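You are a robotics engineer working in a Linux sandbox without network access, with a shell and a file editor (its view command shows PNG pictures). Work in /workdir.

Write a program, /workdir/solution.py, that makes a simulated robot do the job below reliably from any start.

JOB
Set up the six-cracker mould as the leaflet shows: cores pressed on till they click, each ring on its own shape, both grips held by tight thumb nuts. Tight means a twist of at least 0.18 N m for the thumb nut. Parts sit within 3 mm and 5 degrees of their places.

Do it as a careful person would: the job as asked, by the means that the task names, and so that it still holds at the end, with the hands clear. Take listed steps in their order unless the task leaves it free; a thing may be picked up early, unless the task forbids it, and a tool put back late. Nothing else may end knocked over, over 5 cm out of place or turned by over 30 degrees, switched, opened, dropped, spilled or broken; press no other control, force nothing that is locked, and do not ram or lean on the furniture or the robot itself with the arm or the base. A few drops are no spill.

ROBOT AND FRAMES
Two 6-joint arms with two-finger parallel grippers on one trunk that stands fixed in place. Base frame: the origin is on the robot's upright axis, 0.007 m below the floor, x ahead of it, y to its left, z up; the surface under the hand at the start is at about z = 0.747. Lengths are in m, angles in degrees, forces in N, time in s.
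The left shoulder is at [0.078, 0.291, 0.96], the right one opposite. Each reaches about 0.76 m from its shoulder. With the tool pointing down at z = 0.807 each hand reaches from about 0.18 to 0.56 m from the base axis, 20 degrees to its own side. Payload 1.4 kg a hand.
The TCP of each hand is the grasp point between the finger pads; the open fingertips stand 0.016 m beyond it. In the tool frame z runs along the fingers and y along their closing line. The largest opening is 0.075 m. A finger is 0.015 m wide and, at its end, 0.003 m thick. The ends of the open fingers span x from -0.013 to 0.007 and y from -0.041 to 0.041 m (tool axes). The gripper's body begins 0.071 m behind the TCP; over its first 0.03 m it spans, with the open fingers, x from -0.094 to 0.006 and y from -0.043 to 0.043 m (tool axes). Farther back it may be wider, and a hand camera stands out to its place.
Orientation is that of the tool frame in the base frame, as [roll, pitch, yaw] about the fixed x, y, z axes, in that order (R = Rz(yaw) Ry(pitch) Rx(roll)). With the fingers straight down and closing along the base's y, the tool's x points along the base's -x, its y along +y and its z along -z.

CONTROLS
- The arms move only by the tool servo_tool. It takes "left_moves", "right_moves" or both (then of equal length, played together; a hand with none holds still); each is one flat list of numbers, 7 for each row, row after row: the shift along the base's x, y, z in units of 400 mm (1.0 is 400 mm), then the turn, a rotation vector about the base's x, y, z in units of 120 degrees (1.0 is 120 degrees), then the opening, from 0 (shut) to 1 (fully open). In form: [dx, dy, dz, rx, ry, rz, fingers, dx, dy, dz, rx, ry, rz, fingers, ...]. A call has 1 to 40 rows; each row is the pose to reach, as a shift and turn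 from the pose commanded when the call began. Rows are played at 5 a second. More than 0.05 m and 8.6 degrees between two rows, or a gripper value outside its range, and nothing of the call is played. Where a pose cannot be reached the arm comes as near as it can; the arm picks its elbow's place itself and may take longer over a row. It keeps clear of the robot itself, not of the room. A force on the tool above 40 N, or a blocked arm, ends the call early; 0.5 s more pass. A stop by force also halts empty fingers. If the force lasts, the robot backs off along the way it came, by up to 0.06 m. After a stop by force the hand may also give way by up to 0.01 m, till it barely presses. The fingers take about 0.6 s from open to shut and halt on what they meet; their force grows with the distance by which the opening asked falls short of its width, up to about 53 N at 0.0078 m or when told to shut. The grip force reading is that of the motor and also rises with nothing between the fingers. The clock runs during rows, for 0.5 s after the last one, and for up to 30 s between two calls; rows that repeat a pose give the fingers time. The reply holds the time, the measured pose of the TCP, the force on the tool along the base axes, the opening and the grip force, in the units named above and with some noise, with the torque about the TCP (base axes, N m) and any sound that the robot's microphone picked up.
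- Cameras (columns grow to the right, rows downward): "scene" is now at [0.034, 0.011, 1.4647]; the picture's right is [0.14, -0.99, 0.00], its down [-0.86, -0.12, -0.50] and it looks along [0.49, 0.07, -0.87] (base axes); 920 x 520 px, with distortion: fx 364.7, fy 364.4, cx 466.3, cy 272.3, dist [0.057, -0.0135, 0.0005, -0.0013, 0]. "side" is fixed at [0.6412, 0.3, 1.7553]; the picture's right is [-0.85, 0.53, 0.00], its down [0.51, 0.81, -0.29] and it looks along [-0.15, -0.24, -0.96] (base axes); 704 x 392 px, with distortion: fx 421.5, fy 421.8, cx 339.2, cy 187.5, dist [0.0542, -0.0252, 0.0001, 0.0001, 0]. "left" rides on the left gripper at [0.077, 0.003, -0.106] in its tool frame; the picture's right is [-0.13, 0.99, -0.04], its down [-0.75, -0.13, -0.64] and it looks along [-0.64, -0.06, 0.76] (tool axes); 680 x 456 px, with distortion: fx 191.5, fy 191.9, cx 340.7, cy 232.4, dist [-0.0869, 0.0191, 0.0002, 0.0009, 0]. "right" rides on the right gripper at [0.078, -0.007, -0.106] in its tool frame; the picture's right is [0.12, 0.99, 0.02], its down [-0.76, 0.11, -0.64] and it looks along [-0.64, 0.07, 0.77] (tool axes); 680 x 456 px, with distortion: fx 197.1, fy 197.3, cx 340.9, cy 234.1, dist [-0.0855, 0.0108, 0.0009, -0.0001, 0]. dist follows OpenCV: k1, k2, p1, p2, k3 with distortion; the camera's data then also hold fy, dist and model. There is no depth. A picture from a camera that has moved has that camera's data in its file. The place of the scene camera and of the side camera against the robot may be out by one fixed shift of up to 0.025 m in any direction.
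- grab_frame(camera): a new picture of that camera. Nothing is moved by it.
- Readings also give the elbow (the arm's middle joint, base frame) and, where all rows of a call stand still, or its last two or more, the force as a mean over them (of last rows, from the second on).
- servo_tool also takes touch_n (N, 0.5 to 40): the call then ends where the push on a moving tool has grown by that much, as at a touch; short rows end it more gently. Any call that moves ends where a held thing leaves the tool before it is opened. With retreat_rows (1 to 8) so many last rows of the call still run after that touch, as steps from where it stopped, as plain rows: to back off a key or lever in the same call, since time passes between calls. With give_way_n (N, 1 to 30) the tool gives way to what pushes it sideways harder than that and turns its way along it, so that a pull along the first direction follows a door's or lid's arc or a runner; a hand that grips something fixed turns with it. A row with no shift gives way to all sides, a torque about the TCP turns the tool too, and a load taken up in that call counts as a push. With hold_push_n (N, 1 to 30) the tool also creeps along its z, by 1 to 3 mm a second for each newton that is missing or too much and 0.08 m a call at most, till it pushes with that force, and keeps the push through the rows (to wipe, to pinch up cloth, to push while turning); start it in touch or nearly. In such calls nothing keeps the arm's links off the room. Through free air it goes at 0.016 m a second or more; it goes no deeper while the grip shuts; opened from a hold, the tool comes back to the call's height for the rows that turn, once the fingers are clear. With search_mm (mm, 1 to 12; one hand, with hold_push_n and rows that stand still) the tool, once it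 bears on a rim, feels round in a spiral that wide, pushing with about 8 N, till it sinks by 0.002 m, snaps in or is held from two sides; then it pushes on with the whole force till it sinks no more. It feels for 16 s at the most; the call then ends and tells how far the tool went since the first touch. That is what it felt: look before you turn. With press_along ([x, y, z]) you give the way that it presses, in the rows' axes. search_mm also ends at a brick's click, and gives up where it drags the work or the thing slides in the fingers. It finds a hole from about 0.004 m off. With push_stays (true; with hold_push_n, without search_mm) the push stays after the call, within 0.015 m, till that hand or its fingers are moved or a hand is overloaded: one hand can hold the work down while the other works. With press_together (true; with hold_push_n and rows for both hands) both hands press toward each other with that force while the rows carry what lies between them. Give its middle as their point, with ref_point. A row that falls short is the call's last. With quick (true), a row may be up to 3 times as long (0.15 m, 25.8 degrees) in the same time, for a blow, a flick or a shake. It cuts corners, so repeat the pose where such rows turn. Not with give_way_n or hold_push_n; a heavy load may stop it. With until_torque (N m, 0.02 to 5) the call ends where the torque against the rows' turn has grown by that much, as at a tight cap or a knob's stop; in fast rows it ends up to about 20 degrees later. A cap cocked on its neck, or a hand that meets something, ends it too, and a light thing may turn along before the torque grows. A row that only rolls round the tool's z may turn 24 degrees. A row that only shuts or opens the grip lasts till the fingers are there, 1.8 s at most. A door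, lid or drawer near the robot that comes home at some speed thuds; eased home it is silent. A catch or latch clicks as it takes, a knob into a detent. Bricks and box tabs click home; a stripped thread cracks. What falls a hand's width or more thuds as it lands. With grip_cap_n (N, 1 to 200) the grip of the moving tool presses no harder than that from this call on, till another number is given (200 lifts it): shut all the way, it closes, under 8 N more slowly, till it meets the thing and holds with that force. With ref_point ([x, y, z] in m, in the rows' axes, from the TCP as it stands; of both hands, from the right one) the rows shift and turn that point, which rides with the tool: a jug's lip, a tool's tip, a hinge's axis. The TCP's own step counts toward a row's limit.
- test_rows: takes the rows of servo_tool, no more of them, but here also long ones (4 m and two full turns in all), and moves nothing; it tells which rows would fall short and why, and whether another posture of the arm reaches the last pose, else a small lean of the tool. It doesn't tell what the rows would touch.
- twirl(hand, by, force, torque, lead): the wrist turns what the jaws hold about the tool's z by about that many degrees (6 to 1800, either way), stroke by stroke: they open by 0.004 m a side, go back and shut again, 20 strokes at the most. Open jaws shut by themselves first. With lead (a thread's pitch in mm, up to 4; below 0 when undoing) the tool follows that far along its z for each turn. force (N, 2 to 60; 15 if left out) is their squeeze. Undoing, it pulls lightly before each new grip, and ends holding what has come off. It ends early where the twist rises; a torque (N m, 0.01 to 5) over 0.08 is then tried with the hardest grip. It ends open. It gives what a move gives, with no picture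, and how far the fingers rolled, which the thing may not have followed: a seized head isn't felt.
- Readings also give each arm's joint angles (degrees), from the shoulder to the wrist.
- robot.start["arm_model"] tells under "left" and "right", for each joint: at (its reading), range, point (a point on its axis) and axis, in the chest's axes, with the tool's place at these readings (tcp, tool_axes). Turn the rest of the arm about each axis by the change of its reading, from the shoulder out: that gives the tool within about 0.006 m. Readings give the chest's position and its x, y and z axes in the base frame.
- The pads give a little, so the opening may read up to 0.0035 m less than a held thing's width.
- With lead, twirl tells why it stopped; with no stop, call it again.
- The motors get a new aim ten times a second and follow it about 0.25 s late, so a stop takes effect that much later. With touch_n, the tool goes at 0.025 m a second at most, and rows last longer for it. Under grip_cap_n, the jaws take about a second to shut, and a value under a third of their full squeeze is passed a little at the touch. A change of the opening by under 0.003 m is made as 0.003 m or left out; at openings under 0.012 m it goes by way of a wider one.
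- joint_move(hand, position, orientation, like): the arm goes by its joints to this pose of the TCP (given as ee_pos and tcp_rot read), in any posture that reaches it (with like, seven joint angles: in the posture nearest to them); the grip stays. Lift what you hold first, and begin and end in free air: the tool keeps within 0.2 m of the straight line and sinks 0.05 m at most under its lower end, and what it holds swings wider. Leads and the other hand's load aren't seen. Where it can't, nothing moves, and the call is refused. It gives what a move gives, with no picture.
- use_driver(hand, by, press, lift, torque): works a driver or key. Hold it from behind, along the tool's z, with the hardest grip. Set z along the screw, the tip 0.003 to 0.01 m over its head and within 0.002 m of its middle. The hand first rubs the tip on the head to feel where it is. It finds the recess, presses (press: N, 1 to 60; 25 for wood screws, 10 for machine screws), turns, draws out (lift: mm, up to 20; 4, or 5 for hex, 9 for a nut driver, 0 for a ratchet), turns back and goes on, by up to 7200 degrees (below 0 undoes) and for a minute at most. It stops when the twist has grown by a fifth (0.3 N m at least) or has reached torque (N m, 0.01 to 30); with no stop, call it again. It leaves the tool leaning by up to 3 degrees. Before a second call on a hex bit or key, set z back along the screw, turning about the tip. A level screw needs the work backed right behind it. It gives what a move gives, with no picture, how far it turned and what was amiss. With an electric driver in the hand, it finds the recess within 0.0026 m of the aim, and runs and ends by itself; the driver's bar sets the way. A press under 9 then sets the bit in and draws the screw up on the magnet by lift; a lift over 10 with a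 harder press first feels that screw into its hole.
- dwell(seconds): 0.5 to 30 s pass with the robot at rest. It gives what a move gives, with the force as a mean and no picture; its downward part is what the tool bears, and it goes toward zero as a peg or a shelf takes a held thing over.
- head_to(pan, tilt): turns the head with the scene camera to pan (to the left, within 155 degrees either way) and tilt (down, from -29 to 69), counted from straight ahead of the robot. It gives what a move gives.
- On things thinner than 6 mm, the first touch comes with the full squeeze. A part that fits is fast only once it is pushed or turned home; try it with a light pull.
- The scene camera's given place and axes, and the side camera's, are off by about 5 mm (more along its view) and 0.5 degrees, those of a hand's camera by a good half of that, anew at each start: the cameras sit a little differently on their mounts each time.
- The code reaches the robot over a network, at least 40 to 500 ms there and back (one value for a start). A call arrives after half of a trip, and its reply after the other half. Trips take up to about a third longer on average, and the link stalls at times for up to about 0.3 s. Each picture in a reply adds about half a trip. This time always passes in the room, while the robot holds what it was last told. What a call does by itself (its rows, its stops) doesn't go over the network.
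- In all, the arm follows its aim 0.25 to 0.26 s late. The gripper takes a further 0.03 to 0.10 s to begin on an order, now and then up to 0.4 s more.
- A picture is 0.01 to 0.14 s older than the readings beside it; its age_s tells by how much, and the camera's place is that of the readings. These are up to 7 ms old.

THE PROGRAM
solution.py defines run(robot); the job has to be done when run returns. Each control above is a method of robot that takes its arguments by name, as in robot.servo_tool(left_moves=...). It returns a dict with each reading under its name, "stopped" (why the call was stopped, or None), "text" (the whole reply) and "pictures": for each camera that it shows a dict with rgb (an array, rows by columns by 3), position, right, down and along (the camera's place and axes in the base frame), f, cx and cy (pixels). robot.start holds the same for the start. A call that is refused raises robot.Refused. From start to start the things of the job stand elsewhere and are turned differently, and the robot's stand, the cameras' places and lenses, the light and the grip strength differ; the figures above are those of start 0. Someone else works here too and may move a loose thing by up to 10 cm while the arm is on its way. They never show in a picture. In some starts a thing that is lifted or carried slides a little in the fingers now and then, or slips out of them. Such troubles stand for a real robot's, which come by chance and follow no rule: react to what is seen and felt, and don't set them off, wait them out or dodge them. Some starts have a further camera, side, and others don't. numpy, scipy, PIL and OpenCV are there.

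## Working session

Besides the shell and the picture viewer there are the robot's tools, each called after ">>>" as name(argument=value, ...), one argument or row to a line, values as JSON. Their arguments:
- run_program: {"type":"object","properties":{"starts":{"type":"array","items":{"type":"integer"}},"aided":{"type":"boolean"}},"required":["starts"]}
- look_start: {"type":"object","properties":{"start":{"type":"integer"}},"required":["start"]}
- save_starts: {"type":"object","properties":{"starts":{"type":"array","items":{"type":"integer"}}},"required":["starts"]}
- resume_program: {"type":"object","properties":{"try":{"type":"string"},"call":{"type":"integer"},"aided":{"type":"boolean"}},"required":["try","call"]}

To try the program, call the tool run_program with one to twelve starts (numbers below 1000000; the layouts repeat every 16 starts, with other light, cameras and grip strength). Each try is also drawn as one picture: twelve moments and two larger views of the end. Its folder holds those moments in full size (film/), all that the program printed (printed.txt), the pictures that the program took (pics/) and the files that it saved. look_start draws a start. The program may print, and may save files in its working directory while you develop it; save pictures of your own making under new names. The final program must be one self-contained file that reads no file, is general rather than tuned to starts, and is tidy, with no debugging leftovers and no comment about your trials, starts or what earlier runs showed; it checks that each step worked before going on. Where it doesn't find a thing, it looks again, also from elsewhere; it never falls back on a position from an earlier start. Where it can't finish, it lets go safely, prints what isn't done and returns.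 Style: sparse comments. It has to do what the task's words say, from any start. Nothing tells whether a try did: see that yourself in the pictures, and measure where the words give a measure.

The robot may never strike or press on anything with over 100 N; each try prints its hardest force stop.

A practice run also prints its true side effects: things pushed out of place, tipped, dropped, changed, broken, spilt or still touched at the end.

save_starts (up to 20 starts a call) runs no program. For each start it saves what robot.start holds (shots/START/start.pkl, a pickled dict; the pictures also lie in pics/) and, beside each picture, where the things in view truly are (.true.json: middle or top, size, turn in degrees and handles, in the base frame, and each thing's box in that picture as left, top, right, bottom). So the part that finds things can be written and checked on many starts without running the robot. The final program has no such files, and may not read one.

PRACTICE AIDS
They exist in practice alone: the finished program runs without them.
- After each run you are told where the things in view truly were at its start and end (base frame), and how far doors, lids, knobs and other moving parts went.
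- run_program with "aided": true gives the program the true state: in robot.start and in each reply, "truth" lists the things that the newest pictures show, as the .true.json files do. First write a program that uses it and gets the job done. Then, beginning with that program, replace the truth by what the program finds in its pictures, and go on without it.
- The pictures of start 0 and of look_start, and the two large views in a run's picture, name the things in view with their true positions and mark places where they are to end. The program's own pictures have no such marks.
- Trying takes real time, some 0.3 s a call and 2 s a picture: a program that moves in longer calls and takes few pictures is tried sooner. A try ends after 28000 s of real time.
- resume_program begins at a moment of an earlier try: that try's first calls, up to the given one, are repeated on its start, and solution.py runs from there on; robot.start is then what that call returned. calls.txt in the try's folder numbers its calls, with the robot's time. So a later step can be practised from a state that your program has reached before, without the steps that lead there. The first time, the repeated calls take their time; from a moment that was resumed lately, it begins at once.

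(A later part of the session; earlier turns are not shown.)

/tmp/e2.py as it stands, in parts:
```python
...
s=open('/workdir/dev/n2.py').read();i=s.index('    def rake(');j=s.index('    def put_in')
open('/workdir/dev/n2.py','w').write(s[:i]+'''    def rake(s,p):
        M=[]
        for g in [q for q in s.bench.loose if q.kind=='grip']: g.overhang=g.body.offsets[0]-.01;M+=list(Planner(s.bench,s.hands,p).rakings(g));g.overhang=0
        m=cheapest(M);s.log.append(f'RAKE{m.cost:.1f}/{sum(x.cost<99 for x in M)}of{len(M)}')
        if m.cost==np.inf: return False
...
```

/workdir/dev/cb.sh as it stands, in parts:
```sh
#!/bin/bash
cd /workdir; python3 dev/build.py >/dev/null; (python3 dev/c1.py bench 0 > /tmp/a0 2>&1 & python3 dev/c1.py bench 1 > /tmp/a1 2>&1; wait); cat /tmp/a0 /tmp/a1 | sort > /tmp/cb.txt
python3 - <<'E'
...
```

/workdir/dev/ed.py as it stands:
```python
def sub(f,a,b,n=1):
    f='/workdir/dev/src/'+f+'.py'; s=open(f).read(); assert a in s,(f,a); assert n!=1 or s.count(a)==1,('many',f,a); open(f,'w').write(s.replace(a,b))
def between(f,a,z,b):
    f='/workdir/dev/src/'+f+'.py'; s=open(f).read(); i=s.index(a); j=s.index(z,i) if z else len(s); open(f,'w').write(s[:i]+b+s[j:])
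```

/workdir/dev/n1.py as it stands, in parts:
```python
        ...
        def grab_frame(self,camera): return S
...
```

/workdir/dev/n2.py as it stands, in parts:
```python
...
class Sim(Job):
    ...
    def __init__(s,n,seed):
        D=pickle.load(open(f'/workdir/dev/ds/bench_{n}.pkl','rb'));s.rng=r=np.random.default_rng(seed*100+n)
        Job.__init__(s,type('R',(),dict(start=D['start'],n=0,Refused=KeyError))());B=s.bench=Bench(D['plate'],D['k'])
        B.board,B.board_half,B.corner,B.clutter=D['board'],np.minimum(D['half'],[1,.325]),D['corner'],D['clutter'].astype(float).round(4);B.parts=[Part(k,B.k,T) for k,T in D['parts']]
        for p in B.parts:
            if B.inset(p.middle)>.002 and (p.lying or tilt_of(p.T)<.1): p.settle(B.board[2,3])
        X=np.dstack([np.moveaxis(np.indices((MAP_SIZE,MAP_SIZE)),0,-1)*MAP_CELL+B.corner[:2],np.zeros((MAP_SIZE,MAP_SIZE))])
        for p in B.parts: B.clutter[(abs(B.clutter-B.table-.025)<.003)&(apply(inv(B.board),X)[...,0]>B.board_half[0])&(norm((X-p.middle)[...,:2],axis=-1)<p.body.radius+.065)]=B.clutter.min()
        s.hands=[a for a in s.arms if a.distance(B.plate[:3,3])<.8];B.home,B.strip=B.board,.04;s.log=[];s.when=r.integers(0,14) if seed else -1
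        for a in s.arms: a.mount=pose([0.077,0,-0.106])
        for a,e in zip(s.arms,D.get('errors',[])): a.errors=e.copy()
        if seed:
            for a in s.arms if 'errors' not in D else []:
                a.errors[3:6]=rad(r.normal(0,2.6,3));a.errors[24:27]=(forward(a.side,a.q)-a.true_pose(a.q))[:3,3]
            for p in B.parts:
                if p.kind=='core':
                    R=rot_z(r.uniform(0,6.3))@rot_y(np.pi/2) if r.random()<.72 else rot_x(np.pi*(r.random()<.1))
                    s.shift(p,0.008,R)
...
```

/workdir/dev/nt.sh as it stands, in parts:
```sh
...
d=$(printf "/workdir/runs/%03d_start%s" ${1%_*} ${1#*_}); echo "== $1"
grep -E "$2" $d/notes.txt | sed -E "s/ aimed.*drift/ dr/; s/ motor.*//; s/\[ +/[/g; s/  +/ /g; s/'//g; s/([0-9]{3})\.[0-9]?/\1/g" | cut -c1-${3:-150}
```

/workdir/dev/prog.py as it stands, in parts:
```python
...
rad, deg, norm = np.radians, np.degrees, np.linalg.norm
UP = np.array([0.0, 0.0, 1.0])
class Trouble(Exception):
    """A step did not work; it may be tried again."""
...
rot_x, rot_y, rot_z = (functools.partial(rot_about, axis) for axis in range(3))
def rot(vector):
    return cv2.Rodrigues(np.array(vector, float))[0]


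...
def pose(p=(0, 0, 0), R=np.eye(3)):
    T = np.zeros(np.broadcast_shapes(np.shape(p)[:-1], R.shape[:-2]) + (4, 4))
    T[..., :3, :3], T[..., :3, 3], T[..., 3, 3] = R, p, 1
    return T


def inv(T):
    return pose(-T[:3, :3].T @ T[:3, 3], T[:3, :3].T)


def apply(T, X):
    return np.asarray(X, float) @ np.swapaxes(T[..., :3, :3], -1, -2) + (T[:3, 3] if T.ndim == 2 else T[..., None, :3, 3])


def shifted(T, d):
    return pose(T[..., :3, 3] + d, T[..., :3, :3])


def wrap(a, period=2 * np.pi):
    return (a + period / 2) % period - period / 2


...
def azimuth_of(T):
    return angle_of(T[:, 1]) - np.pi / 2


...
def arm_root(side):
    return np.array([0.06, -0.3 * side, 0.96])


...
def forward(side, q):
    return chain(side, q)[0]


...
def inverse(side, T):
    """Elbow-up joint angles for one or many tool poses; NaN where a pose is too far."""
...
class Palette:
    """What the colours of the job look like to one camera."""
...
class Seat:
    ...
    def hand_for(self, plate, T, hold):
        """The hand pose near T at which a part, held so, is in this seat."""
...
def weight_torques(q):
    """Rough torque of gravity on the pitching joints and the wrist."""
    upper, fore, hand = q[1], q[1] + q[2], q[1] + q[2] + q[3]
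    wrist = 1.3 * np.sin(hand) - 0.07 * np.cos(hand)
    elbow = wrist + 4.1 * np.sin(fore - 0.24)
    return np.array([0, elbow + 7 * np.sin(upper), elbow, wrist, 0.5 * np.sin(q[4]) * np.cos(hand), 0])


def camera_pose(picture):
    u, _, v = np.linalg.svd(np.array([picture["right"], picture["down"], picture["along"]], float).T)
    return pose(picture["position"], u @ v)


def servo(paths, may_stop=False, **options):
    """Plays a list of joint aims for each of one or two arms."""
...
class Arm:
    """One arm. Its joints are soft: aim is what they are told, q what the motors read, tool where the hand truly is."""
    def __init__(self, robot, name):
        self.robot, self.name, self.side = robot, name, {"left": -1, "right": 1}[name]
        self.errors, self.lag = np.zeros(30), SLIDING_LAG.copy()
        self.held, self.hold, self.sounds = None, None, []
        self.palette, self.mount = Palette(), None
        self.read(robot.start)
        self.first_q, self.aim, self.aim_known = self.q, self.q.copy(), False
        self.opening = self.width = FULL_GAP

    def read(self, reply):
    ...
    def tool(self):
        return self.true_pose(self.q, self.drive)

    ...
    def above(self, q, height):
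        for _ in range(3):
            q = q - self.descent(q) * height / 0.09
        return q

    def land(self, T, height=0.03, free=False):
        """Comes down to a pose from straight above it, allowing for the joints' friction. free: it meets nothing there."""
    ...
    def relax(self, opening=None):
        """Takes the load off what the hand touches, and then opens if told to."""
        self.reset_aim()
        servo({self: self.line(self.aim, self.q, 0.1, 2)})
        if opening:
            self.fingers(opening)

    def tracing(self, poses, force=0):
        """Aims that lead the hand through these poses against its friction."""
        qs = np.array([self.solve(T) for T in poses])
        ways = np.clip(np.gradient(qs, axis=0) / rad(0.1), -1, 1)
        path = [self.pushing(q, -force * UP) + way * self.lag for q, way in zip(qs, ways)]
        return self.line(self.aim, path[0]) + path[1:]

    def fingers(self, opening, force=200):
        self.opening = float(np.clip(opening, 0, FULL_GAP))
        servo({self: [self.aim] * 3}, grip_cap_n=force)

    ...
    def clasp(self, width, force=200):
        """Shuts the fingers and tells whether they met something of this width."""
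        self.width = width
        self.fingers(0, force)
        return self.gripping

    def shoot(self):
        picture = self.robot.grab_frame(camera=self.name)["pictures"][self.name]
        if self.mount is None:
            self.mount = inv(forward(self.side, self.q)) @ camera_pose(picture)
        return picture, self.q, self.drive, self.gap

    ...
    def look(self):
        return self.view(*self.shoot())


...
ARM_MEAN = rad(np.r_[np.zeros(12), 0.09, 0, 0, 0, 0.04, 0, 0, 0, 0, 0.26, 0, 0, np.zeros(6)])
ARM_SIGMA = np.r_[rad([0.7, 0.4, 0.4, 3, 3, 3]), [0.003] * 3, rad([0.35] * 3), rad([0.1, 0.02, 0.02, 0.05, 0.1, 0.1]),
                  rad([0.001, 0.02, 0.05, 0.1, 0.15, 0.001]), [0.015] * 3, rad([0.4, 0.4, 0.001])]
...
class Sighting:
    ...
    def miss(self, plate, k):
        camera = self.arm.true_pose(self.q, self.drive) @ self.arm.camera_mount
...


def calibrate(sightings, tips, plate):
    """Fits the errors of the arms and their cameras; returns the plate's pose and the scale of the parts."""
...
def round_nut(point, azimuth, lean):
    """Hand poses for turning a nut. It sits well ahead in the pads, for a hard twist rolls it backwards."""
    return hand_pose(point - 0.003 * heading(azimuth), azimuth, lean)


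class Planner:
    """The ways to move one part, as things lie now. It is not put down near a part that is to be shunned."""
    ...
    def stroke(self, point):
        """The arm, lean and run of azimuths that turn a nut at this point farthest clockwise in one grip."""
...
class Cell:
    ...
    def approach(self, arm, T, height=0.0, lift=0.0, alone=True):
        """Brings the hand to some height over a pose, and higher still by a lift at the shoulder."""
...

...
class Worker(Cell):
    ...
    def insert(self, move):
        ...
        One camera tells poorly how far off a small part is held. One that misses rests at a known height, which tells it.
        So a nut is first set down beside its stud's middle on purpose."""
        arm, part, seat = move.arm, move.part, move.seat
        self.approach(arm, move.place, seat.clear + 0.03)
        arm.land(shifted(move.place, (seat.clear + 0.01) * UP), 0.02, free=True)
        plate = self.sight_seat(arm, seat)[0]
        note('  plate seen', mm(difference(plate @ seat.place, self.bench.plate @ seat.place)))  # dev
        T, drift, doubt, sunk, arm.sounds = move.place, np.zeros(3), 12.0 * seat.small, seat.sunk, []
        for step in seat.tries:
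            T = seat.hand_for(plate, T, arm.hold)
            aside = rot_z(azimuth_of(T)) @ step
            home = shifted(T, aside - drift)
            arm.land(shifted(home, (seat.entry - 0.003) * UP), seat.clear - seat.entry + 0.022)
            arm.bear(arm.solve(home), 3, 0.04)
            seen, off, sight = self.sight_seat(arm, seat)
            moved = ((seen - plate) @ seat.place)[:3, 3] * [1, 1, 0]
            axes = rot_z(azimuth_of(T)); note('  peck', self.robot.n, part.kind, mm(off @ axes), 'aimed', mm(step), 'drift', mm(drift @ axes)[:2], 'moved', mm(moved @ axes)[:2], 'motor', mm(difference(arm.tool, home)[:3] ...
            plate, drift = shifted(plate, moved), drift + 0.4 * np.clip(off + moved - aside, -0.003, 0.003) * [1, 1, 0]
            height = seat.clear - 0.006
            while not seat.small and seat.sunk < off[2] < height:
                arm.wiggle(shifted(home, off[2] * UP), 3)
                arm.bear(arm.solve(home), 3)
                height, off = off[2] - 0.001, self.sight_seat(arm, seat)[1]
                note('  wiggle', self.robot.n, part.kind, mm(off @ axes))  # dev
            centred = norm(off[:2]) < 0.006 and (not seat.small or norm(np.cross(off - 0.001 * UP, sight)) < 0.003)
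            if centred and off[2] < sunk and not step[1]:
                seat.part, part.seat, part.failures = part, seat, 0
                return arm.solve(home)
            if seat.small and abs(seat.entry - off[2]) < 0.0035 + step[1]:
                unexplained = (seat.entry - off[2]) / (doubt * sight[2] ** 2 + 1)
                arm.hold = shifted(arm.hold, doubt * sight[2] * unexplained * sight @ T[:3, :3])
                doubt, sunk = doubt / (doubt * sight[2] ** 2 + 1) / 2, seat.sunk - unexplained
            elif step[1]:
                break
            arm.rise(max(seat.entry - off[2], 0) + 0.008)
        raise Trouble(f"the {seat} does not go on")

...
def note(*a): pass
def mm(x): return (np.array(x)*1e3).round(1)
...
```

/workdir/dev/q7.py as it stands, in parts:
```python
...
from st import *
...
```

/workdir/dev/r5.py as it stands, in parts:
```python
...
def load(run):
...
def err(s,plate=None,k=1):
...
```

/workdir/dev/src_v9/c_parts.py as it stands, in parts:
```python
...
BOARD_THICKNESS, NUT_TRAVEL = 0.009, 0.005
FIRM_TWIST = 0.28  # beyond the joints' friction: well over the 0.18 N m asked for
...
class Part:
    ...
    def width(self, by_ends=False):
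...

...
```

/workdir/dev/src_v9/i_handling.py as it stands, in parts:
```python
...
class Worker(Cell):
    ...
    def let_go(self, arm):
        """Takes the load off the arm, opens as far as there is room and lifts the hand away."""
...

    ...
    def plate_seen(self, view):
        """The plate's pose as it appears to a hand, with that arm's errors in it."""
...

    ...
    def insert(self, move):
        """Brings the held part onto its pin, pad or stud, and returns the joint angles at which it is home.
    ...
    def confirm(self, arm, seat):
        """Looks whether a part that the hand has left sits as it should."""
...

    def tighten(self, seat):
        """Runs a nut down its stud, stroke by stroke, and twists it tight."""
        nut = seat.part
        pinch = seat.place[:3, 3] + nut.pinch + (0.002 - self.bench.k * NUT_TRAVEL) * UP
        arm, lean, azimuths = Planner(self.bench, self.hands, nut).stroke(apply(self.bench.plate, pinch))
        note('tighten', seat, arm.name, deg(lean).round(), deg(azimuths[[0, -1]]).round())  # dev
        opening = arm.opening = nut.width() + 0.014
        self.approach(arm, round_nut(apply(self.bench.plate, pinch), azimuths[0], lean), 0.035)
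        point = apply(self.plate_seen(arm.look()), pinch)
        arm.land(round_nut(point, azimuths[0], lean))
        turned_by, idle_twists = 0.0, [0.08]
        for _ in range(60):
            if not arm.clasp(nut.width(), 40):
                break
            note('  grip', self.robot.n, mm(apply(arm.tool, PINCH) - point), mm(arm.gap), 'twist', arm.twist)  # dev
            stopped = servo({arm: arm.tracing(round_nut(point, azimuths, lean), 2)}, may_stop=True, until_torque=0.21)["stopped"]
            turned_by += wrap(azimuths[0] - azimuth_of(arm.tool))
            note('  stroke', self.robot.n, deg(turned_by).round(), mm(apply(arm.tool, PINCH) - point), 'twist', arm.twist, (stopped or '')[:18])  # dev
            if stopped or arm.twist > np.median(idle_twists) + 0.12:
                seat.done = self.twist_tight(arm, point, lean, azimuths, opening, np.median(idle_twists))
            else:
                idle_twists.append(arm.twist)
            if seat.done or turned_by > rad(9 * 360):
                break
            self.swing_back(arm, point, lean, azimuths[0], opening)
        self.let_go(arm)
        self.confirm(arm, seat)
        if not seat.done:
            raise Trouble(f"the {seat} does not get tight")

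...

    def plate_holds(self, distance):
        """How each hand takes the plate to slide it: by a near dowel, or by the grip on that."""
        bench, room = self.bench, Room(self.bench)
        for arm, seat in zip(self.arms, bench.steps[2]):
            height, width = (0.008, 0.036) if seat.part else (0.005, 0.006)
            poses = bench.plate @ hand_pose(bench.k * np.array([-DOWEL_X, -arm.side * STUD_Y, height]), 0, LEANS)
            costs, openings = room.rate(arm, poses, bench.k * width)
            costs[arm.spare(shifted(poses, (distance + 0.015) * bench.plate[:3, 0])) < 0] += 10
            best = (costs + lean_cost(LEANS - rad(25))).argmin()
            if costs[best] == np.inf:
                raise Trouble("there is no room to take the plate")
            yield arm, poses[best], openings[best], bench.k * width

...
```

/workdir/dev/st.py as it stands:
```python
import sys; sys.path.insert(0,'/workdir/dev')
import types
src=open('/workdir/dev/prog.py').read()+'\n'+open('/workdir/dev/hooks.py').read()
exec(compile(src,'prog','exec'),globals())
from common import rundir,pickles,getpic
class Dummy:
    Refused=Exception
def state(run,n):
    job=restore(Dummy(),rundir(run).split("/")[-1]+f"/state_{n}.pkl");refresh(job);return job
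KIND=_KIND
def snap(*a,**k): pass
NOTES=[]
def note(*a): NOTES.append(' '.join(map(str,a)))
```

```bash
cd /workdir && (python3 dev/r4.py 40_96 40_97 40_100 & python3 dev/r4.py 40_99 40_105 40_109; wait) >/dev/null; cat > dev/r13.py <<'E'
from r5 import *
import st
M0,S0=ARM_MEAN.copy(),ARM_SIGMA.copy()
def setup(f,sig):
    st.ARM_MEAN=np.r_[M0,np.zeros(6)];st.ARM_SIGMA=np.r_[S0,rad(sig)]
    def je(self,q,drive):
        o,_,b,be,_,w=self.errors.reshape(6,6);return o-b*drive+be*weight_torques(q)+w*f(q)
    Arm.joint_error=je;Arm.footing=property(lambda s:pose(s.root,rot(s.errors[27:30]))@pose(-arm_root(s.side)))
F=dict(none=(lambda q:0,[1]*6),one=(lambda q:max(rad(85)-q[2],0)**2,[.7,.5,.7,.7,.2,.2]),one2=(lambda q:max(rad(85)-q[2],0)**2,[1.5,1,1.5,1.5,.5,.5]),
       two=(lambda q:(rad(95)-q[2])**2,[.4,.3,.4,.4,.1,.1]),sin=(lambda q:1/np.sin(q[2]-.24)-1,[.5,.5,.7,.7,.2,.2]))
for run in sys.argv[1:]:
    D,job,tour,later,tips=load(run);O={a:[] for a in job.hands}
    for n,(f,sig) in F.items():
        setup(f,sig);P,k=calibrate(tour,tips,D['plate']);G=P@inv(D['plate'])
        for a in job.hands:
            e=mm([err(s,G@s.plate)[:3] for s in later if s.arm is a]);O[a].append('%.2f/%.1f/%.1f'%(np.mean([s.miss(P,k)**2 for s in tour if s.arm is a]),np.sqrt((e**2).sum(1).mean()),norm(e,axis=1).max()))
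    for a in O: print(run,a.name[0],*O[a],deg(a.errors[30:]).round(1))
E
(python3 dev/r13.py 40_103 40_101 40_110 40_96 40_97 40_100 >/tmp/a0 & python3 dev/r13.py 37_87 40_111 40_106 40_99 40_105 40_109 > /tmp/a1; wait); cat /tmp/a0 /tmp/a1 | sed -E "s/\[ +/[/g; s/  +/ /g"
```

```text
40_103 l 0.23/2.0/5.9 0.20/1.8/5.4 0.20/1.8/5.3 0.21/1.8/5.4 0.20/1.8/5.3 [0. 0.1 0. -0.1 0. 0. ]
40_103 r 2.11/4.1/9.6 1.11/3.2/5.8 0.87/3.1/5.7 1.20/3.5/6.3 1.03/3.3/5.6 [-0.5 -0.8 1.2 0.6 -0. 0.2]
40_101 l 0.22/2.0/3.4 0.20/2.0/3.5 0.19/2.0/3.5 0.20/2.0/3.4 0.19/2.0/3.5 [0.1 0.1 -0.1 -0.2 0.1 0. ]
40_101 r 0.34/3.4/8.8 0.32/3.4/8.9 0.31/3.5/9.2 0.32/3.4/8.8 0.30/3.5/9.3 [0.1 -0.1 0.2 0.1 0.1 -0. ]
40_110 l 0.22/1.9/3.0 0.21/1.8/2.9 0.20/1.9/3.1 0.21/1.8/2.9 0.21/1.9/3.1 [0. -0.1 0.1 -0.1 0. 0.1]
40_110 r 1.41/3.3/6.4 0.61/2.5/4.6 0.50/2.4/4.4 0.65/2.5/4.6 0.57/2.6/4.6 [-0.5 1. -0.8 -0.4 -0. 0. ]
40_96 l 0.15/1.7/3.3 0.15/1.7/3.3 0.15/1.7/3.3 0.15/1.7/3.3 0.15/1.7/3.2 [0. -0. 0.1 -0.1 0.1 0. ]
40_96 r 0.18/1.7/3.0 0.16/1.8/3.0 0.15/1.8/3.0 0.16/1.8/3.0 0.16/1.8/3.0 [0.1 -0. 0.1 -0.1 0.1 0.1]
40_97 l 0.18/1.6/3.5 0.17/1.7/3.4 0.16/1.7/3.4 0.17/1.6/3.4 0.16/1.7/3.5 [0.1 0.1 -0.2 -0. 0.1 0. ]
40_97 r 0.34/2.5/4.6 0.31/2.5/4.5 0.28/2.6/4.4 0.32/2.5/4.5 0.29/2.5/4.4 [0.1 -0.1 0.3 -0.2 0.2 0.1]
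40_100 l 0.18/1.6/3.9 0.18/1.6/3.8 0.18/1.6/3.8 0.18/1.6/3.8 0.18/1.6/3.8 [0. -0.1 0.1 -0.1 0. 0.1]
40_100 r 0.34/2.1/3.9 0.32/2.1/3.8 0.31/2.1/3.8 0.32/2.1/3.9 0.31/2.1/3.8 [-0. -0.1 0.3 -0.1 0.1 0.1]
37_87 l 0.24/1.9/3.4 0.20/1.8/3.8 0.19/1.8/4.0 0.21/1.8/3.8 0.19/1.8/4.0 [0. 0. 0. -0.1 0.1 -0. ]
37_87 r 1.97/3.7/9.3 1.03/2.7/5.2 0.74/2.5/4.9 1.11/2.8/5.3 0.94/2.6/4.4 [-0.5 -0.7 1.4 0.4 -0. 0.2]
40_111 l 0.14/1.5/3.6 0.13/1.4/3.5 0.13/1.4/3.5 0.13/1.4/3.5 0.13/1.4/3.6 [0. 0.1 -0. 0. 0. 0. ]
40_111 r 1.31/1.9/4.2 0.47/2.4/5.2 0.40/2.7/5.5 0.59/2.3/5.2 0.40/2.6/5.6 [0.7 -0.2 0.6 0.2 0. 0. ]
40_106 l 0.21/2.6/4.2 0.20/2.6/4.2 0.19/2.6/4.2 0.20/2.6/4.2 0.20/2.6/4.2 [0.1 -0. -0.1 -0.1 0.1 -0. ]
40_106 r 0.34/1.6/3.5 0.31/1.6/3.3 0.28/1.6/3.1 0.32/1.5/3.3 0.29/1.6/3.2 [0.1 -0.3 0.4 -0.1 0.1 0.1]
40_99 l 0.18/1.6/4.4 0.14/1.6/4.5 0.13/1.6/4.5 0.14/1.6/4.5 0.14/1.6/4.5 [-0.1 -0.1 0.2 -0.1 0.1 0. ]
40_99 r 0.25/1.8/3.2 0.23/1.8/3.2 0.22/1.8/3.3 0.23/1.8/3.2 0.23/1.8/3.2 [0. -0. -0.1 0. 0.1 0. ]
40_105 l 0.25/1.9/3.8 0.25/1.9/3.8 0.24/2.0/3.8 0.25/1.9/3.8 0.24/2.0/3.8 [0.1 0.1 -0.1 0. 0.1 0. ]
40_105 r 0.17/1.8/4.2 0.15/1.9/4.5 0.14/1.9/4.6 0.15/1.8/4.5 0.15/1.9/4.5 [-0. -0. -0. 0. 0.1 0.1]
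40_109 l 0.18/2.4/3.6 0.18/2.4/3.6 0.18/2.4/3.6 0.18/2.4/3.6 0.18/2.4/3.6 [0. -0.1 0.1 0. 0. 0. ]
40_109 r 0.19/2.1/4.9 0.18/2.1/5.0 0.17/2.1/5.0 0.18/2.1/4.8 0.18/2.1/4.9 [-0. -0. 0.1 -0.1 0.1 0. ]
```

```bash
cd /workdir; python3 - <<'E'
import sys; sys.path.insert(0,'dev')
from ed import *
sub('d_arm','''        self.palette, self.mount = Palette(), None
        self.read(robot.start)
''','''        self.read(robot.start)
        self.palette, self.mount = Palette(), inv(forward(self.side, self.q)) @ camera_pose(robot.start["pictures"][name])
''')
sub('d_arm','''        picture = self.robot.grab_frame(camera=self.name)["pictures"][self.name]
        if self.mount is None:
            self.mount = inv(forward(self.side, self.q)) @ camera_pose(picture)
        return''','''        """A picture and the readings that go with it. A hand that is still sliding is waited for."""
        for _ in range(4):
            picture, before = self.robot.grab_frame(camera=self.name)["pictures"][self.name], self.tool
            self.q = inverse(self.side, camera_pose(picture) @ inv(self.mount))
            if norm((self.tool - before)[:3, 3]) < 0.0025:
                break
        return''')
s=open('dev/src/i_handling.py').read()
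a=s.index('    def tighten(self, seat):');z=s.index('    def plate_holds')
s=s[:a]+'''    def circle_nut(self, arm, pinch, lean, azimuths):
        """The hand's pose at a nut as a function of its azimuth. The arm's errors change as it turns, so it looks thrice."""
        points = {}
        for azimuth in np.linspace(azimuths[-1], azimuths[0], 3):
            self.approach(arm, round_nut(apply(self.bench.plate, pinch), azimuth, lean), 0.035)
            with contextlib.suppress(Trouble):
                points[azimuth] = apply(self.plate_seen(arm.look()), pinch)
        note('  circle', [mm(p - apply(self.bench.plate, pinch)).tolist() for p in points.values()])  # dev
        if not points:
            raise Trouble("the hand does not find the plate")
        marks, columns = list(points), np.transpose(list(points.values()))
        return lambda azimuth: round_nut(np.stack([np.interp(azimuth, marks, c) for c in columns], -1), azimuth, lean)

    def tighten(self, seat):
        """Runs a nut down its stud, stroke by stroke, and twists it tight."""
        nut = seat.part
        pinch = seat.place[:3, 3] + nut.pinch + (0.002 - self.bench.k * NUT_TRAVEL) * UP
        arm, lean, azimuths = Planner(self.bench, self.hands, nut).stroke(apply(self.bench.plate, pinch))
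        note('tighten', seat, arm.name, deg(lean).round(), deg(azimuths[[0, -1]]).round())  # dev
        opening = arm.opening = nut.width() + 0.014
        hand_at = self.circle_nut(arm, pinch, lean, azimuths)
        arm.land(hand_at(azimuths[0]))
        turned_by, idle_twists, limit = 0.0, [0.08], 0.21
        for _ in range(60):
            if not arm.clasp(nut.width(), 40):
                break
            note('  grip', self.robot.n, mm((arm.tool - hand_at(azimuths[0]))[:3, 3] @ rot_z(azimuths[0])), mm(arm.gap), 'twist', arm.twist)  # dev
            stopped = servo({arm: arm.tracing(hand_at(azimuths), 2)}, may_stop=True, until_torque=limit)["stopped"]
            turned_by += wrap(azimuths[0] - azimuth_of(arm.tool))
            now = azimuths[0] - wrap(azimuths[0] - azimuth_of(arm.tool)); note('  stroke', self.robot.n, deg(turned_by).round(), mm((arm.tool - hand_at(now))[:3, 3] @ rot_z(now)), 'twist', arm.twist, (stopped or '')[:18])  # dev
            if stopped or arm.twist > np.median(idle_twists) + 0.12:
                start, limit = min(azimuths.mean() + rad(25), azimuths[0]), min(limit + 0.03, 0.3)
                self.swing_back(arm, hand_at, start, opening)
                seat.done = self.twist_tight(arm, hand_at, start, max(start - rad(70), azimuths[-1]), np.median(idle_twists))
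            else:
                idle_twists.append(arm.twist)
            if seat.done or turned_by > rad(9 * 360):
                break
            self.swing_back(arm, hand_at, azimuths[0], opening)
        self.let_go(arm)
        self.confirm(arm, seat)
        if not seat.done:
            raise Trouble(f"the {seat} does not get tight")

    def swing_back(self, arm, hand_at, azimuth, opening):
        """Opens, and turns the hand about a nut to a new azimuth."""
        arm.relax(opening)
        turn = wrap(azimuth - azimuth_of(arm.tool))
        shares = np.linspace(0, 1, int(abs(turn) / rad(7)) + 3)
        heights = 0.005 * np.minimum(3 * np.sin(np.pi * shares), 1)
        servo({arm: arm.tracing([shifted(T, h * UP) for T, h in zip(hand_at(azimuth + (shares - 1) * turn), heights)])})
        for _ in range(3):
            short = hand_at(azimuth)[2, 3] - arm.tool[2, 3]
            if abs(short) > 0.0025:
                servo({arm: [arm.above(arm.aim, short)] * 2})

    def twist_tight(self, arm, hand_at, start, end, idle_twist):
        """Turns on in small steps until the twist is well over the one asked for; tells whether it got there."""
        arm.fingers(0)
        twists = [0.0]
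        for azimuth in np.arange(start, end, -rad(3)):
            if servo({arm: arm.tracing(hand_at(azimuth - rad([0, 3])))}, may_stop=True)["stopped"]:
                break
            twists.append(arm.twist - max(idle_twist, 0.08))
            if np.mean(twists[-2:]) > FIRM_TWIST or (len(twists) > 6 and max(twists[-3:]) < 0.06):
                break
        note('  twists', np.array(twists), round(idle_twist, 2), arm.sounds)  # dev
        return np.mean(twists[-2:]) > FIRM_TWIST

'''+s[z:]
open('dev/src/i_handling.py','w').write(s)
s=open('dev/c1.py').read()
s=s.replace("dict(start=D['start'],","dict(start=dict(D['start'],pictures={'left':D['scene'],'right':D['scene']}),")
open('dev/c1.py','w').write(s)
E
python3 dev/build.py; grep -n "Job(\|Arm(\|mount\|shoot" dev/n2.py | cut -c1-160; cat dev/src/c_parts.py
```

```text
24:        for a in s.arms: a.mount=pose([0.077,0,-0.106])


# ---------------------------------------------------------------- the parts, at their nominal size

PAD_PLACES = [("green", 0.040, 0.078), ("pink", 0.040, 0.0), ("yellow", 0.040, -0.078),
              ("yellow", -0.040, 0.078), ("pink", -0.040, 0.0), ("green", -0.040, -0.078)]
SIDES = {"green": 4, "pink": 6, "yellow": 32}
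PAD_WIDTH = {"green": 0.0408, "pink": 0.0429, "yellow": 0.0444}
PAD_TURN = {"green": 0.0, "pink": np.pi / 6, "yellow": 0.0}
RING_WIDTH = {"green": 0.052, "pink": 0.054, "yellow": 0.0566}
PLATE_TOP, PLATE_FOOT, PIN_TOP, STUD_TOP, STUD_Y, DOWEL_X = -0.007, -0.022, 0.012, 0.025, 0.146, 0.045
BOARD_THICKNESS, NUT_TRAVEL = 0.009, 0.005
FIRM_TWIST = 0.28  # beyond the joints' friction: well over the 0.18 N m asked for
COUNTS = {"grip": 2, "green": 2, "pink": 2, "yellow": 2, "nut": 2, "core": 6}
SYMMETRY = {"grip": 180, "green": 90, "pink": 60}
SMALL = ("core", "nut")


def part_shape(kind, k):
    """A loose part about its middle, as it stands in the mould. A core's hole and a nut's collar are at the lower end."""
    if kind == "core":
        return [Prism("white", 24, k * 0.018, k * -0.013, k * 0.013, bevel=k * 0.0022)]
    if kind == "nut":
        return [Prism("yellow", 24, k * 0.026, k * -0.0028, k * 0.0087, bevel=k * 0.0013)]
    if kind == "grip":
        return [Prism("brown", 4, k * 0.130, k * -0.010, k * 0.010, length=k * 0.036)]
    return [Prism(kind, SIDES[kind], k * RING_WIDTH[kind], k * -0.010, k * 0.010, k * 0.0027, turn=PAD_TURN[kind])]


def plate_shape(k):
    return [Prism("white", 4, k * 0.17, k * PLATE_FOOT, k * PLATE_TOP, length=k * 0.32)]


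def pad_tops(k):
    """The coloured tops, in the plate's frame: origin between them, x away from the robot."""
    return [Prism(c, SIDES[c], k * PAD_WIDTH[c], 0, 0, centre=(k * x, k * y), turn=PAD_TURN[c]) for c, x, y in PAD_PLACES]


def plate_fittings(k):
    """What stands on the plate: pads, pins, dowels and studs."""
    posts = [(x, y, PIN_TOP) for _, x, y in PAD_PLACES]
    posts += [(x, y, PIN_TOP if x else STUD_TOP) for x in (-DOWEL_X, 0, DOWEL_X) for y in (-STUD_Y, STUD_Y)]
    return pad_tops(k) + [Prism("white", 8, k * 0.006, 0, k * top, centre=(k * x, k * y)) for x, y, top in posts]


class Part:
    """A part to be put in. It is inspected once it is known which way up it lies, and verified once a hand has seen it."""

    def __init__(self, kind, k, T, failures=0):
        self.kind, self.shape, self.T = kind, part_shape(kind, k), T
        self.body = self.shape[0]
        self.half_height = k * 0.0075 if kind == "nut" else self.body.high
        self.half_width = self.body.offsets.min()
        self.bulk = self.body.points * [1, 1, 0] + np.sign(self.body.points) * self.half_height * UP
        self.pinch = UP * (0.0105 - self.half_height if kind == "nut" else 0.003)
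        self.overhang = 0.002 * (kind == "nut")
        self.azimuths = rad(np.arange(0, 360, SYMMETRY.get(kind, 15)))
        self.small = kind in SMALL
        self.seat, self.inspected, self.verified, self.failures = None, not self.small, False, failures

    @property
    def middle(self):
        return self.T[:3, 3]

    @property
    def lying(self):
        return abs(self.T[2, 2]) < 0.5

    @property
    def upright(self):
        return self.T[2, 2] >= 0.5

    @property
    def points(self):
        return apply(self.T, self.bulk)

    def width(self, by_ends=False):
        return 2 * (self.half_height if by_ends else self.half_width)

    def distance(self, point):
        point = apply(inv(self.T), point)
        return max(*(self.body.normals @ point - self.body.offsets), abs(point[2]) - self.half_height)

    def attitudes(self):
        """The ways in which it may rest, as far as is known."""
        if not self.inspected:
            return [np.eye(3)] + [rot_z(a) @ rot_y(np.pi / 2) for a in rad(np.arange(0, 180, 15))]
        if not self.small:
            return [rot_z(a) for a in rad(np.arange(0, SYMMETRY.get(self.kind, 1), 5 if self.kind == "grip" else 10))]
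        if self.lying:
            return [rot_z(angle_of(self.T[:, 2]) + a) @ rot_y(np.pi / 2) for a in rad(np.arange(-45, 46, 15))]
        return [rot_x(0 if self.upright else np.pi)]

    def settle(self, level):
        """It has been left on a surface, where it rocks onto its nearest face."""
        if self.lying:
            R, height = rot_z(angle_of(self.T[:, 2])) @ rot_y(np.pi / 2), self.half_width
        else:
            R, height = rot_z(yaw_of(self.T)), self.half_height
        self.T, self.inspected = pose([*self.middle[:2], level + height], R), not self.small

    def __str__(self):
        return self.kind + " ring" * (self.kind in SIDES)


class Seat:
    """Where a part goes on the plate. It meets its pin, pad or stud at entry above that, and is clear of all at clear."""

    def __init__(self, kind, k, place, entry, clear):
        self.kind, self.place, self.entry, self.clear = kind, pose(k * np.array(place)), k * entry, k * clear
        self.part, self.done = None, False
        self.small = kind in SMALL
        self.sunk = 0.55 * self.entry if self.small else 0.0026
        steps = np.outer([0, 0, 0, 1, -1, 0, 2, -2, 3, -3], [0.0012, 0, 0])
        self.tries = np.vstack([(0, 0.004, 0), 0.6 * steps, 0.6 * steps]) if kind == "nut" else steps

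    @property
    def finished(self):
        """Whether there is nothing more to do here: the part is home, or it is in and has been tried often enough."""
        return self.done or self.part is not None and self.part.failures > 3

    def vacate(self):
        self.part.seat, self.part.inspected = None, not self.small
        self.part, self.done = None, False

    def hand_for(self, plate, T, hold):
        """The hand pose near T at which a part, held so, is in this seat."""
        goal = plate @ self.place
        off = inv(goal) @ T @ hold
        if tilt_of(off) > rad(14):
            raise Trouble(f"a {self.kind} has turned in the fingers")
        turn = np.cross(off[:3, 2], UP) - UP * (wrap(yaw_of(off), rad(SYMMETRY[self.kind])) if self.kind in SYMMETRY else 0)
        R = rot(goal[:3, :3] @ turn) @ T[:3, :3]
        return pose(goal[:3, 3] - R @ hold[:3, 3], R)

    def __str__(self):
        x, y = np.sign(self.place[:2, 3]).astype(int)
        return f"{['', 'far ', 'near '][x]}{['middle', 'left', 'right'][y]} {self.kind}{' ring' * (self.kind in SIDES)}"


def leaflet_steps(k):
    return [[Seat("core", k, (x, y, 0.013), 0.0098, 0.010) for _, x, y in PAD_PLACES],
            [Seat(colour, k, (x, y, 0.003), 0.007, 0.033) for colour, x, y in PAD_PLACES],
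            [Seat("grip", k, (0, y, 0.003), 0.031, 0.032) for y in (STUD_Y, -STUD_Y)],
            [Seat("nut", k, (0, y, 0.0258), 0.0064, 0.007) for y in (STUD_Y, -STUD_Y)]]


def darkest_spot(view, T, spots, inner, outer):
    """The spot at which circles of the inner radii are darkest against those of the outer ones, and by what share."""
    circle = heading(rad(np.arange(0, 360, 20)))
    hole, rim = (np.log(view.sample(view.rgb, view.project(apply(T, spots[:, None] + np.vstack([r * circle for r in radii]))))[..., 1] + 5)
                 for radii in (inner, outer))
    depth = np.minimum(rim, np.percentile(rim, 30, axis=1, keepdims=True)).mean(1) - hole.mean(1)
    return spots[depth.argmax()], 1 - np.exp(-depth.max())


def squareness(view, part):
    """How squarely a camera looks at the nearer end of a part."""
    eye = apply(inv(part.T), view.eye)
    return (abs(eye[2]) - part.half_height) / norm(eye)


def is_reversed(view, part):
    """Whether a part's ends are the other way round than thought. A nut's bore shows farther out on the collar's side."""
    end, r = np.sign(apply(inv(part.T), view.eye)[2]), part.half_width
    if part.kind == "nut":
        spots = end * np.arange(0.003, 0.011, 0.0004)[:, None] * UP
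        measure = abs(darkest_spot(view, part.T @ pose(part.body.centre), spots, (0.001, 0.002), (0.0055,))[0][2]) / (0.52 * r)
    else:
        measure = darkest_spot(view, part.T, disc(0.003, 0.0007, [end * part.half_height]), (0.1 * r, 0.22 * r), (0.65 * r,))[1] / 0.25
    note('  hole', part, 'tilt %.0f cos %.2f measure %.2f' % (deg(tilt_of(part.T)), squareness(view, part), measure))  # dev
    return (measure > 1) == (end > 0)


def find_bore(view, nut, T):
    """A nut's pose, shifted across the line of sight to where its bore shows."""
    spot, darkness = darkest_spot(view, T, disc(0.006, 0.0005, [nut.half_height]), (0.001, 0.002), (0.0055,))
    spots = apply(T, disc(0.005, 0.0003) + spot)
    light = view.sample(view.rgb, view.project(spots))[:, 1]
    dark, bright = np.percentile(light, (10, 65))
    sight = np.average(spots, 0, np.clip(0.7 - (light - dark) / (bright - dark + 1), 1e-6, 0.4)) - view.eye
    mouth = apply(T, nut.half_height * UP) - view.eye
    return shifted(T, sight * norm(mouth) / norm(sight) - mouth), darkness


def find_plate(view, z, k, slack, others=()):
    """Pose of the plate from any two of its pads, or None. slack: how wrong the camera's pose may be, about 0.1 to 1."""
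    shape, spots = pad_tops(k), {}
    for colour in SIDES:
        centres, areas = view.blobs(colour, 25)
        places = view.on_level(centres, z) if len(centres) else np.zeros((0, 3))
        spots[colour] = [p for p, a in zip(places, areas) if 0.1 < a * (view.pixel_size(p) / 0.04) ** 2 < 4]
    guesses = []
    for (c1, *p1), (c2, *p2) in itertools.combinations(PAD_PLACES, 2):
        model = k * np.array([p1 + [0], p2 + [0]])
        for a, b in itertools.product(spots[c1], spots[c2]):
            stretch = norm(b - a) / norm(model[1] - model[0])
            R = rot_z(angle_of(b - a) - angle_of(model[1] - model[0]))
            if abs(stretch - 1) < 0.1 + 0.25 * slack and R[0, 0] > 0:
                origin = (a + b) / 2 - stretch * R @ model.mean(0)
                pads = [(c, origin + stretch * k * R @ [x, y, 0]) for c, x, y in PAD_PLACES]
                support = sum(max([0] + [1 - norm(p - s) / 0.025 for s in spots[c]]) for c, p in pads)
                guesses.append((support, pose(view.eye + (origin - view.eye) / stretch, R)))
    sigma = [0.05, 0.05, 0.05, 0.08 * slack, 0.08 * slack, 0.2]
    reaches = (10, 7, 5, 3, 2) if slack > 0.5 else (5, 3, 2)
    fits = [Fit([view], shape, T, sigma, others, reaches) for support, T in sorted(guesses, key=lambda g: -g[0])[:3] if support > 2.4]
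    best = max(fits, key=lambda f: f.share, default=None)
    return best if best and best.share > 0.35 else None
```

```bash
cd /workdir && F='s/ aimed.*drift/ dr/; s/ moved.*//; s/\[ +/[/g; s/  +/ /g; s/peck //; s/ (nut|core) / /'; for x in 97:698 98:264 106:327; do echo "== $x"; awk -v t="TROUBLE ${x#*:}" '/^MOVE/{b=""} {b=b"\n"$0} index($0,t){print b; exit}' runs/040_start${x%:*}/notes.txt | grep -E "MOVE|peck|plate seen|landed" | sed -E "$F" | cut -c1-130 | tr '\n' '|'; echo; done
```

```text
== 97:698
MOVE 602 [325.9 251.1 751.8] tilt 0 cost 0.4 ('left', 10, -16, 'left nut', [540.2, 179.4, 800.9], -8, 10)| landed [-0.8 0.9 -2.5] opening 45.2| plate seen [-0.1 -0.3 -1.1 -2.5 -1.1 0.9]| 617 [-2.6 0.1 2.8] dr [0. 0.]| 621 [2. 0.3 10.9] dr [-1. -1.]| 625 [1.2 0.5 10.9] dr [-0.4 -1.8]| 629 [0.7 1.4 10.9] dr [0.2 -0.6]| 633 [1.5 0.6 10.8] dr [0.5 -1.3]| 637 [-2.8 -0.1 10.8] dr [0.8 -0. ]| 641 [0.2 -0.1 10.6] dr [0. -0.5]| 645 [0.1 -0.8 10.8] dr [-0. -1.1]| 649 [0.5 0.5 10.5] dr [-0.4 -0.7]| 653 [0.5 -0.1 10.4] dr [0.3 -0. ]| 657 [-2.9 1.1 10.4] dr [-0.4 -0.1]| 661 [-2.3 -0.3 10.3] dr [-0.6 0.2]| 665 [3.3 1.8 10.2] dr [-1.4 0.6]| 669 [1.1 0.1 10.2] dr [-0.3 -0.1]| 673 [0.2 -0.9 10.3] dr [0.2 0.3]| 677 [1.3 0.9 10. ] dr [0.2 0.6]| 681 [-1.6 0.6 10.1] dr [0.7 0.7]| 685 [1.6 -0.2 9.8] dr [0.3 0.8]| 689 [-1.5 0.2 9.9] dr [0.3 0.4]| 693 [-0.3 0.2 10. ] dr [0.3 1. ]| 697 [-0.7 -0.2 9.8] dr [-0.5 1.2]|
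== 98:264
MOVE 210 [313.6 290.4 760.8] tilt 0 cost 0.6 ('left', 25, -96, 'near left core', [394.2, 470.4, 794.6], 23, 25)| landed [2.3 -0.9 -3.5] opening 39.0| landed [3.2 -0.7 -3.4] opening 39.0| plate seen [-0.9 -0.4 -0.4 2.8 -0.6 -0.2]| 227 [2.2 -0.2 15.6] dr [0. 0.]| 231 [1.6 0.8 15.3] dr [0.8 0.2]| 235 [0.3 0.5 15. ] dr [1.5 0.5]| 239 [1.2 0.4 14.9] dr [1.5 0.9]| 243 [-1.4 0.9 14.9] dr [1.5 1.3]| 247 [-0.1 -0.1 14.8] dr [1.5 1.5]| 251 [2.7 -0.2 14.5] dr [1.5 1.2]| 255 [-3.6 0. 5.8] dr [1.7 1.1]| 259 [3.9 -0.9 14.1] dr [1.1 0.9]| 263 [-3.4 0.1 6.2] dr [1.3 1.2]|
== 106:327
MOVE 272 [350.2 -94.1 766.8] tilt 0 cost 0.3 ('left', 30, -51, 'near middle core', [503.9, -76.6, 796.9], -36, 30)| landed [7.1 -0.9 -6.5] opening 37.5| landed [0.7 -0.5 0.4] opening 37.5| plate seen [-0.6 -0.9 1.9 -2.7 2.4 2.3]| 290 [3.2 -0.9 14.4] dr [0. 0.]| 294 [2.2 0.3 14.2] dr [1. -0.4]| 298 [1.5 0.9 13.8] dr [2. 0.2]| 302 [-1.3 0.1 14.3] dr [2.6 0.3]| 306 [-1.4 1.4 14.4] dr [1.6 0.5]| 310 [-0.8 -0.4 14.2] dr [1.5 0.8]| 314 [3.5 -0.9 13.8] dr [1.2 0.6]| 318 [-2.4 -1.7 14.1] dr [1.7 0.4]| 322 [3.1 -0.1 13.4] dr [1.5 0.1]| 326 [-4.7 0.2 6.3] dr [1.5 -0.3]|
```

```bash
cd /workdir && python3 - <<'E'
import sys; sys.path.insert(0,'dev')
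from ed import *
sub('i_handling','''        for step in seat.tries:
            T = seat.hand_for(plate, T, arm.hold)
            aside = rot_z(azimuth_of(T)) @ step
''','''        probing = part.kind == "nut"
        for step in seat.tries:
            T = seat.hand_for(plate, T, arm.hold)
            aside = rot_z(azimuth_of(T)) @ ((0, 0.004, 0) if probing else (step, 0, 0))
''')
sub('i_handling','if centred and off[2] < sunk and not step[1]:','if centred and off[2] < sunk and not probing:')
sub('i_handling','''            if seat.small and abs(seat.entry - off[2]) < 0.0035 + step[1]:
''','''            beside = probing and abs(off @ T[:3, 1]) > 0.002
            if seat.small and beside == probing and -0.008 < seat.entry - off[2] < 0.0035 + 0.004 * beside:
                probing, doubt = False, max(doubt, 4 * (off[2] > seat.entry + 0.002))
''')
sub('i_handling','''            elif step[1]:
                break
''','')
sub('c_parts','''        steps = np.outer([0, 0, 0, 1, -1, 0, 2, -2, 3, -3], [0.0012, 0, 0])
        self.tries = np.vstack([(0, 0.004, 0), 0.6 * steps, 0.6 * steps]) if kind == "nut" else steps
''','''        steps = 0.0012 * np.array([0, 0, 0, 1, -1, 0, 2, -2, 3, -3])
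        self.tries = 0.6 * np.r_[0, steps, steps] if kind == "nut" else steps
''')
E
F='s/ aimed.*drift.*//; s/\[ +/[/g; s/  +/ /g; s/peck //'; for x in 106:361 111:186 96:594 97:131 100:569 100:591 100:770; do echo "== $x"; grep -B7 "TROUBLE ${x#*:}" runs/040_start${x%:*}/notes.txt | grep -v -E "^plate|STATE|align"| sed -E "$F" | cut -c1-120 | tr '\n' '|'; echo; done
```

```text
== 106:361
 locate core [-0.1 0. -0. ] tilt 0 merit 0.89| locate core [0.3 0.3 -0.5] tilt 0 merit 0.88| landed [3.8 0. 4.1] opening 37.5| locate core [-0.2 -0.3 0.6] tilt 0 merit 0.89| landed [4.8 -0.9 3.4] opening 37.5| locate core [-0.1 -0.1 0.1] tilt 0 merit 0.89| landed [4. -1.1 5. ] opening 37.5|TROUBLE 361 the hand does not get to a core ['advance', '<genexpr>', 'deliver', 'take']|
== 111:186
 held [0.2 0. 0.1] [0. -0. 0.] merit 0.80 gap -0.7| set down [1.5 1.2 2.5] tilt 90| at plate [0.4 -0.7 1. ]|slide -135.1 left 45.0 5.4 board [607. 0.5]| at plate [0.2 0.4 1.2]|TROUBLE 186 the fingers did not close on the plate ['draw_board', 'slide_board']|
== 96:594
MOVE 585 nut [323.1 270.8 761.7] tilt 90 cost 5.2 ('left', 0, -11, 'None', [402.8, 245.1, 779.5], -45, 0)| locate nut [-4. 5.7 0. ] tilt 90 merit 0.35| locate nut [1.9 -4.3 -3.4] tilt 90 merit 0.35| landed [0.9 1.6 6.2] opening 34.4| locate nut [-1.9 -0.4 2.1] tilt 90 merit 0.34| landed [1.6 -0.3 -2. ] opening 34.4|TROUBLE 594 the fingers did not close on a nut ['advance', '<genexpr>', 'deliver', 'take']|
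== 97:131
 landed [1.1 -0.2 -1.6] opening 37.4| held [-0.1 0. -0.2] [0. -0.1 -0. ] merit -0.02 gap -1.3| held [-0.5 0. -0.3] [-0. 1. -0.] merit 0.38 gap -1.3| set down [-0.4 2.8 3.2] tilt 4|TROUBLE 131 a core is not where it was seen ['draw_board', '<genexpr>', 'deliver', 'inspect', 'locate']|
== 100:569
MOVE 559 nut [393.6 333. 766.8] tilt 0 cost 0.2 ('left', 20, 0, 'left nut', [561.6, 197.2, 817.6], -12, 20)| locate nut [0.1 -0. -0. ] tilt 0 merit 0.93| felt -1.5 [-1.9, 0.3, 2.7]| locate nut [0.1 0.8 -0.1] tilt 0 merit 0.63| landed [-2.5 0.2 -1.8] opening 45.8| held [0.3 0. -0.2] [0. 0.6 -0. ] merit 0.62 gap -0.8|TROUBLE 569 stopped in row 4 (left hand): the held thing left the tool; the commanded pose is now the measured one ['adv|
== 100:591
 locate nut [0.1 -0.2 -0. ] tilt 180 merit 0.70| felt -3.0 [0.0, 0.8, 2.3]| locate nut [6.7 -9.8 0.1] tilt 180 merit 0.51| landed [-13. -0.5 -1.4] opening 45.8| felt -0.5 [-1.4, 0.9, 4.7]| locate nut [-0.1 1.5 0.2] tilt 180 merit 0.38| landed [0.4 -1.5 -1.5] opening 45.8|TROUBLE 591 stopped in row 5 (left hand): the held thing left the tool; the commanded pose is now the measured one ['adv|
== 100:770
MOVE 760 nut [279.8 -83.7 767.3] tilt 0 cost 0.4 ('left', 20, -78, 'left nut', [561.5, 197.2, 817.6], -12, 20)| locate nut [-0.1 -0. -0. ] tilt 0 merit 0.95| felt -1.0 [0.5, -0.3, 3.8]| locate nut [0.8 0.9 -0. ] tilt 0 merit 0.53| landed [3.1 0.9 -1.8] opening 45.8| held [0.2 -0. -0.3] [0. 0.4 -0. ] merit 0.46 gap -1.3|TROUBLE 770 stopped in row 6 (left hand): the held thing left the tool; the commanded pose is now the measured one ['adv|
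```

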